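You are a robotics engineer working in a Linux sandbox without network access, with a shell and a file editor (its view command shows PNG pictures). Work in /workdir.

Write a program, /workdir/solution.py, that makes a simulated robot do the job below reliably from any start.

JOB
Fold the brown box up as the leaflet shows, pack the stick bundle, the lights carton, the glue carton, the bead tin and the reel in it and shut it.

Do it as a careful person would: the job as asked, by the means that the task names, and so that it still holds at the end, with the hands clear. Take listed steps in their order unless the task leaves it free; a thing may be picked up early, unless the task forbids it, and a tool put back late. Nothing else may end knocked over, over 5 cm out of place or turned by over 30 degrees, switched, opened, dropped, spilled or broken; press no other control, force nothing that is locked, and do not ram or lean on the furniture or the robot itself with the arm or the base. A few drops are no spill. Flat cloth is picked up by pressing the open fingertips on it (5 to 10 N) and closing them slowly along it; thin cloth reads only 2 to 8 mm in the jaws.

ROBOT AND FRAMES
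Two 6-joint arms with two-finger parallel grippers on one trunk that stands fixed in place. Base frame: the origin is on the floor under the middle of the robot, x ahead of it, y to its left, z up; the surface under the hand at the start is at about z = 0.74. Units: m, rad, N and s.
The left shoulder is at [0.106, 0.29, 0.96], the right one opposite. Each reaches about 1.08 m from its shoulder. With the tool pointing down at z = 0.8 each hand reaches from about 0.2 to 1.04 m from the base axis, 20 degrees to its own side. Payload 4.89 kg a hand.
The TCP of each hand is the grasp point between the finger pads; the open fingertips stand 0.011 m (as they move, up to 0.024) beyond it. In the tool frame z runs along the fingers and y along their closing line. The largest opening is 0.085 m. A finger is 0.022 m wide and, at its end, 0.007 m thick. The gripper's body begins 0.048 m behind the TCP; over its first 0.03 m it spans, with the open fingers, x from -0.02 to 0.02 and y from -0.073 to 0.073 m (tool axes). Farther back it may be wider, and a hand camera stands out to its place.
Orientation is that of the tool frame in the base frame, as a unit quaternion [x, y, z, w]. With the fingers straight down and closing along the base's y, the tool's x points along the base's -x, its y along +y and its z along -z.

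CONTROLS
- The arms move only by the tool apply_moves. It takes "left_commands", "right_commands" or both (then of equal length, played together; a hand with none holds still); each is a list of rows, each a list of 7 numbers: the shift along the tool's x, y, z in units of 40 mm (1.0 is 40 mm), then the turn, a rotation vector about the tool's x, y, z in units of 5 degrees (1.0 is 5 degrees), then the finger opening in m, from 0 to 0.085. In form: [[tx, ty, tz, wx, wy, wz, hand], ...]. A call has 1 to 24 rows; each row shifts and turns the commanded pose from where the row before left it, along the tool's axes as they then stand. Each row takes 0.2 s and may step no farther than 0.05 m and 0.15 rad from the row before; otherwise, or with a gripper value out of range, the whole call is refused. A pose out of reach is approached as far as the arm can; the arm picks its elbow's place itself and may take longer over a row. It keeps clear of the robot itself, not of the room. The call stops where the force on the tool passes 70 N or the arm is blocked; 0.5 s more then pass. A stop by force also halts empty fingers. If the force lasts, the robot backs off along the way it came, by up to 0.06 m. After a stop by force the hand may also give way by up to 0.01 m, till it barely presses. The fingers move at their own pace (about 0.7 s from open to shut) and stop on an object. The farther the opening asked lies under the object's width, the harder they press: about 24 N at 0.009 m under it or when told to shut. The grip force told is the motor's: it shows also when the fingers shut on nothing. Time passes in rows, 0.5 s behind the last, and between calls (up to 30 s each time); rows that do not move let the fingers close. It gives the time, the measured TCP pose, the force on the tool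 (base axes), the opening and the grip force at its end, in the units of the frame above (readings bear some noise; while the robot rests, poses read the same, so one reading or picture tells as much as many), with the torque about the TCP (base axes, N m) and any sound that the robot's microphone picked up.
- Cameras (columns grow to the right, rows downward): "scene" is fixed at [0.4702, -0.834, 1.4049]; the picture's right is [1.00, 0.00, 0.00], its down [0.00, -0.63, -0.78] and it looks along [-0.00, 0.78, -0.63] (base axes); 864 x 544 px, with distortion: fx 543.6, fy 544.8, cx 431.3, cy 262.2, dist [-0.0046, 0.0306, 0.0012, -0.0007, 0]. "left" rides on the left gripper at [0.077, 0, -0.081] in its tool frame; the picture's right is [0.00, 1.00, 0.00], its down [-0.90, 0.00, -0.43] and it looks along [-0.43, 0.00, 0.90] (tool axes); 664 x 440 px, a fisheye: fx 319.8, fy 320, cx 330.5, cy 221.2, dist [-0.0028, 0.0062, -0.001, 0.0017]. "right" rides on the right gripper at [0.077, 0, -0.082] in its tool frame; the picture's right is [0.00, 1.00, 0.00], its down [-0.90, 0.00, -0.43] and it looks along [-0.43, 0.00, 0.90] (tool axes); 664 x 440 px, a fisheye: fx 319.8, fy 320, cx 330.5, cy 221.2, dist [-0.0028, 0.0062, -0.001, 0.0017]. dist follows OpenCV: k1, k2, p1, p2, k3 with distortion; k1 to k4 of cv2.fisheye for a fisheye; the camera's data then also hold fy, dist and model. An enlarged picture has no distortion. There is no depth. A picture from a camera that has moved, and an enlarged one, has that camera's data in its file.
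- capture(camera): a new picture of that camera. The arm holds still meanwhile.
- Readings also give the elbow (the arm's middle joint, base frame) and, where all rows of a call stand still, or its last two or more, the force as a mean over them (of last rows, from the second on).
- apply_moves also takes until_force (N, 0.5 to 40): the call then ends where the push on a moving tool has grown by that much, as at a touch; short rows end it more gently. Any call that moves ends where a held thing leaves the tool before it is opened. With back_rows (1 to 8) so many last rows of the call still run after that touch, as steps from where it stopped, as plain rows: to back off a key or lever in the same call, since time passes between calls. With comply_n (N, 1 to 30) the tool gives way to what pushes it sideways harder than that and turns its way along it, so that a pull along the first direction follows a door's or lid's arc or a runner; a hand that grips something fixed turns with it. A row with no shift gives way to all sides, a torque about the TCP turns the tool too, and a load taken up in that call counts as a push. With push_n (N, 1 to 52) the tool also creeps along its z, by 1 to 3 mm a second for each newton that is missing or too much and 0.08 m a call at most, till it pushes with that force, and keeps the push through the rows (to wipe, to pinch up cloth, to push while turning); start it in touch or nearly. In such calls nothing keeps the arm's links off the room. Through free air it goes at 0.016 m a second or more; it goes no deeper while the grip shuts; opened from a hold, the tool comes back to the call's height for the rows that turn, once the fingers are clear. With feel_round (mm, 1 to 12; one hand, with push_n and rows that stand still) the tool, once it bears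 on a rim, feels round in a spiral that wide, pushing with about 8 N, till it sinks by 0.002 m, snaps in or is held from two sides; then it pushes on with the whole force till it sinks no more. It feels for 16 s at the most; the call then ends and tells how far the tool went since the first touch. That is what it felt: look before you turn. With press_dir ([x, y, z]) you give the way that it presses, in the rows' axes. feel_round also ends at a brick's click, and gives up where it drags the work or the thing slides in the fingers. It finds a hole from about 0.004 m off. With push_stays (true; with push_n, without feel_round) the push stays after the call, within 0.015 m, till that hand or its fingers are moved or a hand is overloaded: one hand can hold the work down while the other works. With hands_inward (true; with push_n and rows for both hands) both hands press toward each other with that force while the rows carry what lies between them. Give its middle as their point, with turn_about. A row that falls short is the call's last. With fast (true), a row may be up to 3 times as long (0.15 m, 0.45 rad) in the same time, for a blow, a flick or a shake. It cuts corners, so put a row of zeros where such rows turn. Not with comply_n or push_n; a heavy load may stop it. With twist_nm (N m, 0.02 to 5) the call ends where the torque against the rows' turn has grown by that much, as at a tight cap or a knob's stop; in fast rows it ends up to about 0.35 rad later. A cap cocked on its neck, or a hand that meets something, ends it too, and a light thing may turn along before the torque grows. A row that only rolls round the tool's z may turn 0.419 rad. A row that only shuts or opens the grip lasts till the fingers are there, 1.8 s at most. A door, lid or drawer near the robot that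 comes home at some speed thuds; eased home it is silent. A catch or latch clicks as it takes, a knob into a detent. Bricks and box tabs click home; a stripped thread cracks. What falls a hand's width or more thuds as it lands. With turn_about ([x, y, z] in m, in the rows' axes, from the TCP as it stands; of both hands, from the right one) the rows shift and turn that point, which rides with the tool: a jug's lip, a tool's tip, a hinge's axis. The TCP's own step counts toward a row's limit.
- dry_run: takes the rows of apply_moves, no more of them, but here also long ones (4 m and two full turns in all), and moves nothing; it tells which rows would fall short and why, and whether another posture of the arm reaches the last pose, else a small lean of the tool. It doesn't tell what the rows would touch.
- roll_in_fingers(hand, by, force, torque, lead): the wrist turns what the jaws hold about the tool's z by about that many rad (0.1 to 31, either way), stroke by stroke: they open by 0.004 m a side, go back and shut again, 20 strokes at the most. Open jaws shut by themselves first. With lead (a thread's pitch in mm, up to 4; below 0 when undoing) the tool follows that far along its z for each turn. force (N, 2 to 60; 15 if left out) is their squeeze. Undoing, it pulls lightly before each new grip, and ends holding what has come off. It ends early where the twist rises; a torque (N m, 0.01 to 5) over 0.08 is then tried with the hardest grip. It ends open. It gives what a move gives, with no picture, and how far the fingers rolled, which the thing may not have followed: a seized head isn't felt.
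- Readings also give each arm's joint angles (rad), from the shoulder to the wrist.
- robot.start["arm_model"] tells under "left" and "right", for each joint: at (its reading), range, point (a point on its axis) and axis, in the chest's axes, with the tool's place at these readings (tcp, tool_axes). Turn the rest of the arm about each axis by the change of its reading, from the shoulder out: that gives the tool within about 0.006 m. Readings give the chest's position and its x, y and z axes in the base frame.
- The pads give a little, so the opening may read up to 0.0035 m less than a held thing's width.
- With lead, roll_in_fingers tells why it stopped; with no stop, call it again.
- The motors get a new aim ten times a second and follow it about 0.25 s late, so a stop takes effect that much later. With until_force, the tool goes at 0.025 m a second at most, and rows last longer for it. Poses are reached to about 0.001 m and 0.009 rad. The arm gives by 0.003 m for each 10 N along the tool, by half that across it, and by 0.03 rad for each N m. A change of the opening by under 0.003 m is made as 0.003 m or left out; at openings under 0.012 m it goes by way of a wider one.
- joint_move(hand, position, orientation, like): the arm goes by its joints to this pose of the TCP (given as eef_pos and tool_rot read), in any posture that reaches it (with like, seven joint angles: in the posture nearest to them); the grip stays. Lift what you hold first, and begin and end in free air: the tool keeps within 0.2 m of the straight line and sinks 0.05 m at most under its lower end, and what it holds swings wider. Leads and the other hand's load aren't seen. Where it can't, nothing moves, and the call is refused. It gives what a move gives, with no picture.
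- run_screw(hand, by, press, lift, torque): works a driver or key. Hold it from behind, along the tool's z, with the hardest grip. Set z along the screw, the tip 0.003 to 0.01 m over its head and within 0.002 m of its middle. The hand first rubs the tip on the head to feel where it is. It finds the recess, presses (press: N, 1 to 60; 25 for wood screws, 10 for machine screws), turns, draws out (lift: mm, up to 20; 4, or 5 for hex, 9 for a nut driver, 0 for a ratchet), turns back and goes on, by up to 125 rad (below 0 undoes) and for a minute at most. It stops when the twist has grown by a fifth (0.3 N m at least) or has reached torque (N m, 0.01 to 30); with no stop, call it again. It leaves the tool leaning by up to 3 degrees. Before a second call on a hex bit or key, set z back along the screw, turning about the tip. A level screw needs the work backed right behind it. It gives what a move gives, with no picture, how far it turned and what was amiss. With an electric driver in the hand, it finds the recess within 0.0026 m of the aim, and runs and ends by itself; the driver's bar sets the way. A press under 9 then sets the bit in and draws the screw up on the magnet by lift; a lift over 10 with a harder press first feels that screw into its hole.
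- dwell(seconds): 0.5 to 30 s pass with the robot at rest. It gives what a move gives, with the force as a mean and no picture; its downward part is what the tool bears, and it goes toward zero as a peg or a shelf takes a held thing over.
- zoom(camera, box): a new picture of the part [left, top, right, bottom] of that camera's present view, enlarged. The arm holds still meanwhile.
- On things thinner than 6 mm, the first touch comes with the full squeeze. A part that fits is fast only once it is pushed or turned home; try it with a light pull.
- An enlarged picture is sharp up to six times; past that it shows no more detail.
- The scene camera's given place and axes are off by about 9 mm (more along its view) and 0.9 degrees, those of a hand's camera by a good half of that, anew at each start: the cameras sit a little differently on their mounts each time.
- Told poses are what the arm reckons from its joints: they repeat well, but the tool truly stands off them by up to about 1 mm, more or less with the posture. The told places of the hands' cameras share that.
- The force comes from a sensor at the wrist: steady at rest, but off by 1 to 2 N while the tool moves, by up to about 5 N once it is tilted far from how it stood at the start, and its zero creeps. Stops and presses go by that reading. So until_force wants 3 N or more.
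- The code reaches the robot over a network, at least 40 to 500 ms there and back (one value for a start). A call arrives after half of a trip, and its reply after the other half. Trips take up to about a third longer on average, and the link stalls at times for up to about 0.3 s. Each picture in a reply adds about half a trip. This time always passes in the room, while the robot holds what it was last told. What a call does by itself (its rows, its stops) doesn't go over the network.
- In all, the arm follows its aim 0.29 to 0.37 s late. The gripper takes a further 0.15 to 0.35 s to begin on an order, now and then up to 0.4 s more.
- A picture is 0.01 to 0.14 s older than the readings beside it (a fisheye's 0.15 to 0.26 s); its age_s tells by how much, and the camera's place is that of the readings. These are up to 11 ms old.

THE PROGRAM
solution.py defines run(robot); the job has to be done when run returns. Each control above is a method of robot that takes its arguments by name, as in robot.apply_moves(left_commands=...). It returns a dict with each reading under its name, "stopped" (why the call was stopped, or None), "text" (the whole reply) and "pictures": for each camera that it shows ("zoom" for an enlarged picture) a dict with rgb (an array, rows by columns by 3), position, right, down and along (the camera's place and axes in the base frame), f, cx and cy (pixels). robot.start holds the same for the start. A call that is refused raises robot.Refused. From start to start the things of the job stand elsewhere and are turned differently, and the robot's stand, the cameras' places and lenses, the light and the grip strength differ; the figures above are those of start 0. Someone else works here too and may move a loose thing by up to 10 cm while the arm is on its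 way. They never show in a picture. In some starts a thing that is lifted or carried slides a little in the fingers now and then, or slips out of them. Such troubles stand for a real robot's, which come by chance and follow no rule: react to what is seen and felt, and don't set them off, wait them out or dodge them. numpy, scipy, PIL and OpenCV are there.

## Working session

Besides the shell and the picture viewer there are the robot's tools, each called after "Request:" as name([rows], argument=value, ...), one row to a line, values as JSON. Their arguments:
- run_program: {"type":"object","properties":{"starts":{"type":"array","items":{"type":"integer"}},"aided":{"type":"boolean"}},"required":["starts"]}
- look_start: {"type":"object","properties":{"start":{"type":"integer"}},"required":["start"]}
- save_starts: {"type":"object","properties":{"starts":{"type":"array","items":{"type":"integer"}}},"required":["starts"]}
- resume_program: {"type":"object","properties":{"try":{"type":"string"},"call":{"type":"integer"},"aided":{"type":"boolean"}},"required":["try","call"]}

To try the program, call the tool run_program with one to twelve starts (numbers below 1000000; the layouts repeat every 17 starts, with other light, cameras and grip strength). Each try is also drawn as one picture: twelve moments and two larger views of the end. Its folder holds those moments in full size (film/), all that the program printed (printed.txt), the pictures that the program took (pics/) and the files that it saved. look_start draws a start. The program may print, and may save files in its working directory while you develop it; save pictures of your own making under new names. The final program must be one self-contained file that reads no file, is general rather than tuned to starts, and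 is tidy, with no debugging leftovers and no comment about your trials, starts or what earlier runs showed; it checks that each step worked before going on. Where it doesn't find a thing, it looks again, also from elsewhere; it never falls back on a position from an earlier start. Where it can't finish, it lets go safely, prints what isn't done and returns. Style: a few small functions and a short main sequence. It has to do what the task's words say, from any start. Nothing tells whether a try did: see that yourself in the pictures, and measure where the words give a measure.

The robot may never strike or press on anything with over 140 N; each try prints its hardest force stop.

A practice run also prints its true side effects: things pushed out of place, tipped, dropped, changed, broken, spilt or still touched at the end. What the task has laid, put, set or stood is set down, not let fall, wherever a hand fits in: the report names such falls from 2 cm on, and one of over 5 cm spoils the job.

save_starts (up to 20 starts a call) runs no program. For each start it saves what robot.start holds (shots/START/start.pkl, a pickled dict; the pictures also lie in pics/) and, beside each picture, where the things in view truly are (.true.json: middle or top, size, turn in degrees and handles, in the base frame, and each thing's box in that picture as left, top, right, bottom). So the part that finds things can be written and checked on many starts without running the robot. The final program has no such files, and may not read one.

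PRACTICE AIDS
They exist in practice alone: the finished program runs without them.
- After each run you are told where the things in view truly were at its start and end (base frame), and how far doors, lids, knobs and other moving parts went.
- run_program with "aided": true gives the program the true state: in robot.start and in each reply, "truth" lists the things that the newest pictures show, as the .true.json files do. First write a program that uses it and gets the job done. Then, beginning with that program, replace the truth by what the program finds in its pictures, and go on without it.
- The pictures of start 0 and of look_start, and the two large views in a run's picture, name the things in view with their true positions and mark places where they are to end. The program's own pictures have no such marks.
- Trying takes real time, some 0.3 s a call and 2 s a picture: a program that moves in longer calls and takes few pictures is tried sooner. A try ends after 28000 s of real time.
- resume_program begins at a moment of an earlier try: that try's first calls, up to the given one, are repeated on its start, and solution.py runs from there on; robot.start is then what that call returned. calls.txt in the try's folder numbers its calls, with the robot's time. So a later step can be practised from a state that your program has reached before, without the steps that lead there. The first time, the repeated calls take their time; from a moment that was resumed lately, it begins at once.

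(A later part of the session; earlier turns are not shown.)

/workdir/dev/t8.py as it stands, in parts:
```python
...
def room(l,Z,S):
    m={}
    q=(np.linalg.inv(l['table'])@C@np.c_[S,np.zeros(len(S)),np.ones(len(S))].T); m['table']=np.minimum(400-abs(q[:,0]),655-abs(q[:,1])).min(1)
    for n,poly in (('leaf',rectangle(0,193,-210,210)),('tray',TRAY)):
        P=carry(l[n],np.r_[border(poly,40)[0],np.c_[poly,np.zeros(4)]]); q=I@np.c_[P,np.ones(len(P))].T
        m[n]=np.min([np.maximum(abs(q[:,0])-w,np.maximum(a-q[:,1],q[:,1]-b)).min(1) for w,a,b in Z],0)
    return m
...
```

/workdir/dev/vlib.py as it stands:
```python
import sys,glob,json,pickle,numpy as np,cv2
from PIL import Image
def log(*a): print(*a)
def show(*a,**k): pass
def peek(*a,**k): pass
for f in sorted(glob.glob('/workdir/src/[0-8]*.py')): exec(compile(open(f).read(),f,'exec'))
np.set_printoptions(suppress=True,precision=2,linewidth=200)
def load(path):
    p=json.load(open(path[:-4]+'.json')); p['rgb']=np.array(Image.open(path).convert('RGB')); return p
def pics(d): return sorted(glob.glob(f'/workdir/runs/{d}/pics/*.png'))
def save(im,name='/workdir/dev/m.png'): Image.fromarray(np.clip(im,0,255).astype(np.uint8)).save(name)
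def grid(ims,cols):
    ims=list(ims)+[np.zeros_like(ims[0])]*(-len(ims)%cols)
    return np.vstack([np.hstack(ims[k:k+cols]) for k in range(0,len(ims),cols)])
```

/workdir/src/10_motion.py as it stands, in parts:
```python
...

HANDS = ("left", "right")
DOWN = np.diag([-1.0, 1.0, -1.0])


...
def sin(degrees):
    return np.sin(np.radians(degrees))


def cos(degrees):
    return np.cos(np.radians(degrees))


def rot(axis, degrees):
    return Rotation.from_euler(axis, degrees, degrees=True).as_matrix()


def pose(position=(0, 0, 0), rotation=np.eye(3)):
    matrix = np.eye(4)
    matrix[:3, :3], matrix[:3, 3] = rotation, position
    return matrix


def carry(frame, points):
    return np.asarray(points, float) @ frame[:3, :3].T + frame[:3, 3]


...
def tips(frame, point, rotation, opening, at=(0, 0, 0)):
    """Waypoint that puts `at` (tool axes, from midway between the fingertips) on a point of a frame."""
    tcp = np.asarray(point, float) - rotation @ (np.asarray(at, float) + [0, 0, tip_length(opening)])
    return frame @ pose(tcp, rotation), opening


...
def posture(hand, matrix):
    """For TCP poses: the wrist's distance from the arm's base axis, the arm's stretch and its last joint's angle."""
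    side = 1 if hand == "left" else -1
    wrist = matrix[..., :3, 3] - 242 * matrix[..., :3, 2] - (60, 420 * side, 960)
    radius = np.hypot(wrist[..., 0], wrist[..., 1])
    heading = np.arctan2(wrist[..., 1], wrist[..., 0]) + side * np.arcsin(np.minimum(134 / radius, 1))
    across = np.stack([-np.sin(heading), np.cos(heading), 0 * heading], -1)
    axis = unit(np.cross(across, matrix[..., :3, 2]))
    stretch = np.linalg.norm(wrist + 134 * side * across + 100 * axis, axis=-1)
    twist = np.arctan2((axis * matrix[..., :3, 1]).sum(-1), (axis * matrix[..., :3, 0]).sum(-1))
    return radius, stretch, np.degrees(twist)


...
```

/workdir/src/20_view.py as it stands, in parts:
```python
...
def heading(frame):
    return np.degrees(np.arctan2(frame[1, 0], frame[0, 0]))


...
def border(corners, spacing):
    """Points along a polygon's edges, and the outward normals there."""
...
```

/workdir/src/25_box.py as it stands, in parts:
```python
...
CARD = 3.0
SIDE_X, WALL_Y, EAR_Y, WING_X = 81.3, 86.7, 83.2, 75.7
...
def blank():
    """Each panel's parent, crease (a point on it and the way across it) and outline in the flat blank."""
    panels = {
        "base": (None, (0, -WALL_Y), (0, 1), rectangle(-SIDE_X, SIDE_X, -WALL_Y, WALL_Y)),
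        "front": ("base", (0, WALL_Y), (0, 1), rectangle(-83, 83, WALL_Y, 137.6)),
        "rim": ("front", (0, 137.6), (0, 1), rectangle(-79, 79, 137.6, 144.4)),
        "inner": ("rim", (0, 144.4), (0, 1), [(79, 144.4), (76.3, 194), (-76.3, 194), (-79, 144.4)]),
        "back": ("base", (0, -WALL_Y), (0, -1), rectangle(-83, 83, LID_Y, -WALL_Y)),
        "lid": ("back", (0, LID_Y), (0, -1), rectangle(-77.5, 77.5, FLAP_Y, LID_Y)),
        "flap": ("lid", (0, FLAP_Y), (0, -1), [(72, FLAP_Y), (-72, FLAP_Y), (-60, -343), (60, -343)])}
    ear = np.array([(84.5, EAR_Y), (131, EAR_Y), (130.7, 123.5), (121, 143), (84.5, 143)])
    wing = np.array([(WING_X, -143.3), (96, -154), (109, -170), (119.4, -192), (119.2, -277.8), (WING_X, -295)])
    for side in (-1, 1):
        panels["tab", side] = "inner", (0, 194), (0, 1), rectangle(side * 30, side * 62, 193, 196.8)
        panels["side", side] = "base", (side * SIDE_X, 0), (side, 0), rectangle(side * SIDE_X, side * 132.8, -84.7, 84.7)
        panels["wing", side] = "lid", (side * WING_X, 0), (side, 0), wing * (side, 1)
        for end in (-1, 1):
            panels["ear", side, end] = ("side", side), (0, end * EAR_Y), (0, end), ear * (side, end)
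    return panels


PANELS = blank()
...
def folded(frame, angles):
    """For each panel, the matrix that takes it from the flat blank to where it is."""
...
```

```bash
cd /workdir
cat > src/35_room.py <<'E'


def leaned(about_x=0.0, about_y=0.0, yaw=0.0):
    return rot("x", about_x) @ rot("y", about_y) @ rot("z", yaw) @ DOWN


def holder(hand, x, y, lean):
    """Where and how a hand holds the box down: leaning to its own side, camera outward."""
    side = SIDES[hand]
    return hand, (x, y, CARD), leaned(-lean * side, 0, -90 * side)


def steps():
    """The steps in their order; for each the holding hand's pose, then the other poses that need most room."""
    table = {}
    for side in (1, -1):
        table["side", side] = [holder("left", -45 * side, 35, 35), ("right", (151 * side, 35, 0), DOWN)]
    for side, end in ((-1, 1), (-1, -1), (1, -1), (1, 1)):
        hand, other = HANDS[::end]
        table["ear", side, end] = [holder(other, 0, -25 * end, 22), (hand, (112 * side, 120 * end, 15), leaned(0, 5 * side)),
                                   (hand, (60 * side, 124 * end, 9), leaned(-12 * end, 12 * side))]
    table["front"] = [holder("right", 0, -20, 30), ("left", (0, 211, 0), leaned(yaw=-90))]
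    table["back"] = [holder("left", 0, 25, 20), ("right", (0, -361, 0), leaned(yaw=90)),
                     ("right", (0, -340, 60), leaned(32, 0, 90))]
    table["wing", 1] = [("left", (-25, -235, CARD), leaned(-22, -25)), ("right", (138, -240, 0), DOWN)]
    table["wing", -1] = [holder("left", 25, -235, 27), ("right", (-138, -240, 0), DOWN)]
    table["flap"] = [holder("left", 0, -195, 27), ("right", (0, -361, 0), leaned(yaw=90))]
    table["pack"] = [("left", (0, -63, 10), DOWN), ("left", (22, -22, 10), leaned(yaw=-90))]
    table["shut"] = [("left", (0, 88, 47), leaned(-40, 0, -90)), ("left", (0, 50, 53), leaned(-8, 0, -90)),
                     ("right", (0, -380, 60), leaned(35))]
    return table


STEPS = steps()


def outside(frame, boxes, points, low, high):
    """How far points of the box's frame lie outside a rectangle of another frame, for many places of the box."""
    relative = np.linalg.inv(frame) @ boxes
    local = points @ np.swapaxes(relative[..., :2, :3], -1, -2) + relative[..., None, :2, 3]
    return np.maximum(low - local, local - high).max(-1)


def clearance(place, boxes, points, radius):
    """The least gap between balls that ride with the box and the leaflet or the filled tray."""
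    points = np.asarray(points, float)
    foot = np.c_[0.577 * np.maximum(points[:, 2] - 0.5 * radius, 0), np.full(len(points), -210)]
    tray = outside(place["tray"], boxes, points, TRAY[0], TRAY[2]) + 1000 * (points[:, 2] - radius > 35)
    return np.minimum(outside(place["leaflet"], boxes, points, foot, (193, 210)), tray).min(-1) - radius


def support(place, boxes, points):
    return -outside(place["table"], boxes, np.asarray(points, float), TABLE[0], TABLE[2]).max(-1)


def reach_margin(hand, matrix):
    radius, stretch, twist = posture(hand, matrix)
    return np.min([radius - 275, 812 - posture(hand, pose((0, 0, 100)) @ matrix)[1], 3 * (172 - abs(twist))], 0)


def room_to_lie(place, boxes, angles):
    places = folded(np.eye(4), {**angles, "base": 0, "back": 0})
    outline = np.concatenate([carry(places[name], np.r_[np.c_[panel[3], np.zeros(len(panel[3]))], border(panel[3], 25)[0]])
                              for name, panel in PANELS.items() if name[0] != "tab" and name not in ("base", "rim")])
    return np.minimum(clearance(place, boxes, outline, 0), support(place, boxes, [(-70, 70, 0), (70, 70, 0), (0, -200, 0)]))


def room_to_work(place, boxes, step):
    margins = []
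    for hand, point, rotation in STEPS[step]:
        margins.append(reach_margin(hand, boxes @ tips(np.eye(4), point, rotation, 0)[0]))
        margins.append(clearance(place, boxes, [point + rotation @ (0, y, 0) for y in (-15, 15)], 13))
        margins.append(clearance(place, boxes, [point + rotation @ (x, 0, -122) for x in (-15, 65)], 40))
        if point[2] == 0:
            margins.append(support(place, boxes, [point + rotation @ (0, y, 0) for y in (-21, 21)]))
    return np.min(margins, 0)


def best_place(place, frame, angles, step):
    """A place for the box that has room for this step, serves the next ones too and is not far off."""
    turns = np.arange(-45, 46, 5.0) if angles.get("back", 0) < 10 else np.zeros(1)
    x, y, turn = np.meshgrid(np.arange(-200, 201, 10.0), np.arange(-200, 201, 10.0), turns, indexing="ij")

    def moved(x, y, turn):
        spin = pose(rotation=rot("z", 90)) - np.diag([0, 0, 1, 1])
        matrix = np.multiply.outer(cos(turn), np.diag([1, 1, 0, 0])) + np.multiply.outer(sin(turn), spin) + np.diag([0, 0, 1, 1])
        matrix[..., 0, 3], matrix[..., 1, 3] = x, y
        return frame @ matrix
    boxes, order = moved(x, y, turn), list(STEPS)
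    lying = room_to_lie(place, boxes, angles)
    score = -0.05 * np.hypot(x, y) - 0.2 * abs(turn) - 8 * (np.hypot(x, y) + abs(turn) > 0) - 8 * (turn != 0)
    for later, name in enumerate(order[order.index(step):]):
        margin = np.clip(np.minimum(lying, room_to_work(place, boxes, name)), -60, 14)
        score += 4 * margin + 8 * np.minimum(margin - 4, 0) if later == 0 else 0.3 * 0.8 ** later * margin
        if step == "back":
            score += 2 * np.minimum(margin.max((0, 1)), 10)
    parts = np.linspace(0, 1, 8)
    for k in np.argsort(-score, None):
        way = room_to_lie(place, moved(parts * x.flat[k], parts * y.flat[k], parts * turn.flat[k]), angles)
        if way.min() >= min(way[0], 3) - 1:
            return boxes.reshape(-1, 4, 4)[k]
E
python3 - <<'E'
s=open('/workdir/src/10_motion.py').read()
s=s.replace('HANDS = ("left", "right")\n','HANDS = ("left", "right")\nSIDES = {"left": 1, "right": -1}\n')
s=s.replace('    side = 1 if hand == "left" else -1\n    wrist','    side = SIDES[hand]\n    wrist')
open('/workdir/src/10_motion.py','w').write(s)
s=open('/workdir/src/25_box.py').read()
s=s.replace('"back": ("base", (0, -WALL_Y)','"back": (None, (0, -WALL_Y)')
open('/workdir/src/25_box.py','w').write(s)
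E
cat > dev/t9.py <<'E'
exec(open('/workdir/dev/vlib.py').read())
import time
L=pickle.load(open('dev/layouts2.pkl','rb'))
def after(st):
    if st=='front': return {'front':90,'rim':90,'inner':90}
    return {st:{'side':82,'ear':86,'wing':92,'back':35,'flap':56}.get(st if isinstance(st,str) else st[0],0)}
nm=lambda st: st if isinstance(st,str) else st[0]+''.join('+' if k>0 else '-' for k in st[1:])
for s in map(int,sys.argv[1:]) if sys.argv[1:] else range(17):
    l=L[s]; l['leaflet']=l['leaf']; F=l['box']; A={}; out=f'{s:2d} ({F[0,3]:.0f},{F[1,3]:.0f},{heading(F):.0f})'; t=time.time()
    for st in STEPS:
        m=min(room_to_lie(l,F,A),room_to_work(l,F,st))
        if m<6 or st=='back':
            G=best_place(l,F,A,st); m=min(room_to_lie(l,G,A),room_to_work(l,G,st))
            if not np.allclose(F,G) or m<6: out+=f' {nm(st)}>({G[0,3]:.0f},{G[1,3]:.0f},{heading(G):.0f})m{m:.0f}'
            F=G
        A.update(after(st))
    print(out,f'{time.time()-t:.0f}s',flush=True)
E
python3 dev/t9.py
```

```text
 0 (450,-122,-22) ear-->(495,-118,-22)m16 wing->(533,-101,-22)m16 6s
 1 (409,-209,-15) ear-->(470,-101,-15)m33 wing->(499,-68,-15)m14 5s
 2 (473,-197,-14) ear-->(534,-202,-14)m50 5s
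 3 (388,-61,30) side->(435,-160,30)m16 6s
 4 (443,-126,30) side->(470,-133,30)m15 5s
 5 (424,-332,8) side->(466,-275,8)m15 front>(435,-270,8)m21 7s
 6 (327,-293,-6) side->(467,-297,-6)m17 ear-->(498,-291,-6)m15 ear++>(456,-306,-6)m19 wing->(509,-181,-6)m12 10s
 7 (426,-205,-3) side+>(397,-193,-3)m14 ear-->(455,-227,11)m14 8s
 8 (418,-98,-3) side+>(447,-120,-3)m28 wing->(488,-92,-3)m17 6s
 9 (541,-275,-22) ear++>(559,-229,-22)m14 wing->(583,-195,-22)m14 5s
10 (461,-133,-0) wing->(481,-113,-0)m16 2s
11 (834,-210,28) side+>(757,-172,28)m17 side->(792,-153,28)m17 ear+->(740,-204,28)m26 back>(700,-89,28)m13 wing+>(651,-104,28)m10 wing->(726,-53,28)m-24 shut>(652,-127,28)m18 12s
12 (390,-276,20) side->(475,-277,20)m15 back>(411,-247,20)m46 6s
13 (447,-117,-26) back>(511,-147,-26)m17 wing->(505,-66,-26)m17 shut>(506,-133,-26)m16 3s
14 (477,-279,2) side->(526,-257,2)m14 wing->(515,-218,2)m18 6s
15 (566,-280,8) back>(517,-215,8)m85 2s
16 (402,-66,-20) front>(408,-79,15)m37 5s
```

```bash
cd /workdir && cat > dev/t10.py <<'E'
exec(open('/workdir/dev/vlib.py').read())
L=pickle.load(open('dev/layouts2.pkl','rb')); l=L[11]; l['leaflet']=l['leaf']
A={'front':90,'rim':90,'inner':90,('wing',1):92}
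for s in (1,-1):
    A['side',s]=82
    for e in (1,-1): A['ear',s,e]=86
X,Y=np.meshgrid(np.arange(600,900,5.),np.arange(-300,150,5.),indexing='ij')
for th in range(-10,50,5):
    C=np.tile(pose(rotation=rot('z',th)),(X.size,1,1)); C[:,0,3],C[:,1,3],C[:,2,3]=X.ravel(),Y.ravel(),740
    m={'lie':room_to_lie(l,C,A)}
    h,p,r=STEPS['wing',-1][0]
    m['lstr']=817-posture(h,C@tips(np.eye(4),p,r,0)[0])[1]
    h,p,r=STEPS['wing',-1][1]
    m['rstr']=reach_margin(h,C@tips(np.eye(4),p,r,0)[0]); m['sup']=support(l,C,[p+r@(0,y,0) for y in (-21,21)]); m['clr']=clearance(l,C,[p+r@(0,y,0) for y in (-15,15)],13)
    v=np.min(list(m.values()),0); k=v.argmax(); print(th,X.flat[k],Y.flat[k],{n:int(a[k]) for n,a in m.items()})
E
python3 dev/t10.py
```

```text
-10 795.0 40.0 {'lie': 2, 'lstr': 35, 'rstr': 295, 'sup': 4, 'clr': 111}
-5 805.0 25.0 {'lie': 4, 'lstr': 9, 'rstr': 280, 'sup': 4, 'clr': 151}
0 800.0 25.0 {'lie': 3, 'lstr': 5, 'rstr': 270, 'sup': 7, 'clr': 170}
5 800.0 35.0 {'lie': 0, 'lstr': 3, 'rstr': 250, 'sup': 23, 'clr': 184}
10 800.0 45.0 {'lie': -2, 'lstr': 1, 'rstr': 229, 'sup': 41, 'clr': 197}
15 780.0 145.0 {'lie': -2, 'lstr': 62, 'rstr': 193, 'sup': 110, 'clr': 126}
20 780.0 145.0 {'lie': -3, 'lstr': 55, 'rstr': 174, 'sup': 125, 'clr': 144}
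25 800.0 95.0 {'lie': -2, 'lstr': 8, 'rstr': 152, 'sup': 120, 'clr': 213}
30 790.0 125.0 {'lie': -3, 'lstr': 26, 'rstr': 129, 'sup': 152, 'clr': 199}
35 715.0 -40.0 {'lie': -1, 'lstr': 1, 'rstr': 219, 'sup': 2, 'clr': 294}
40 700.0 -55.0 {'lie': 5, 'lstr': 3, 'rstr': 212, 'sup': 2, 'clr': 309}
45 690.0 -70.0 {'lie': 3, 'lstr': 1, 'rstr': 200, 'sup': 7, 'clr': 325}
```

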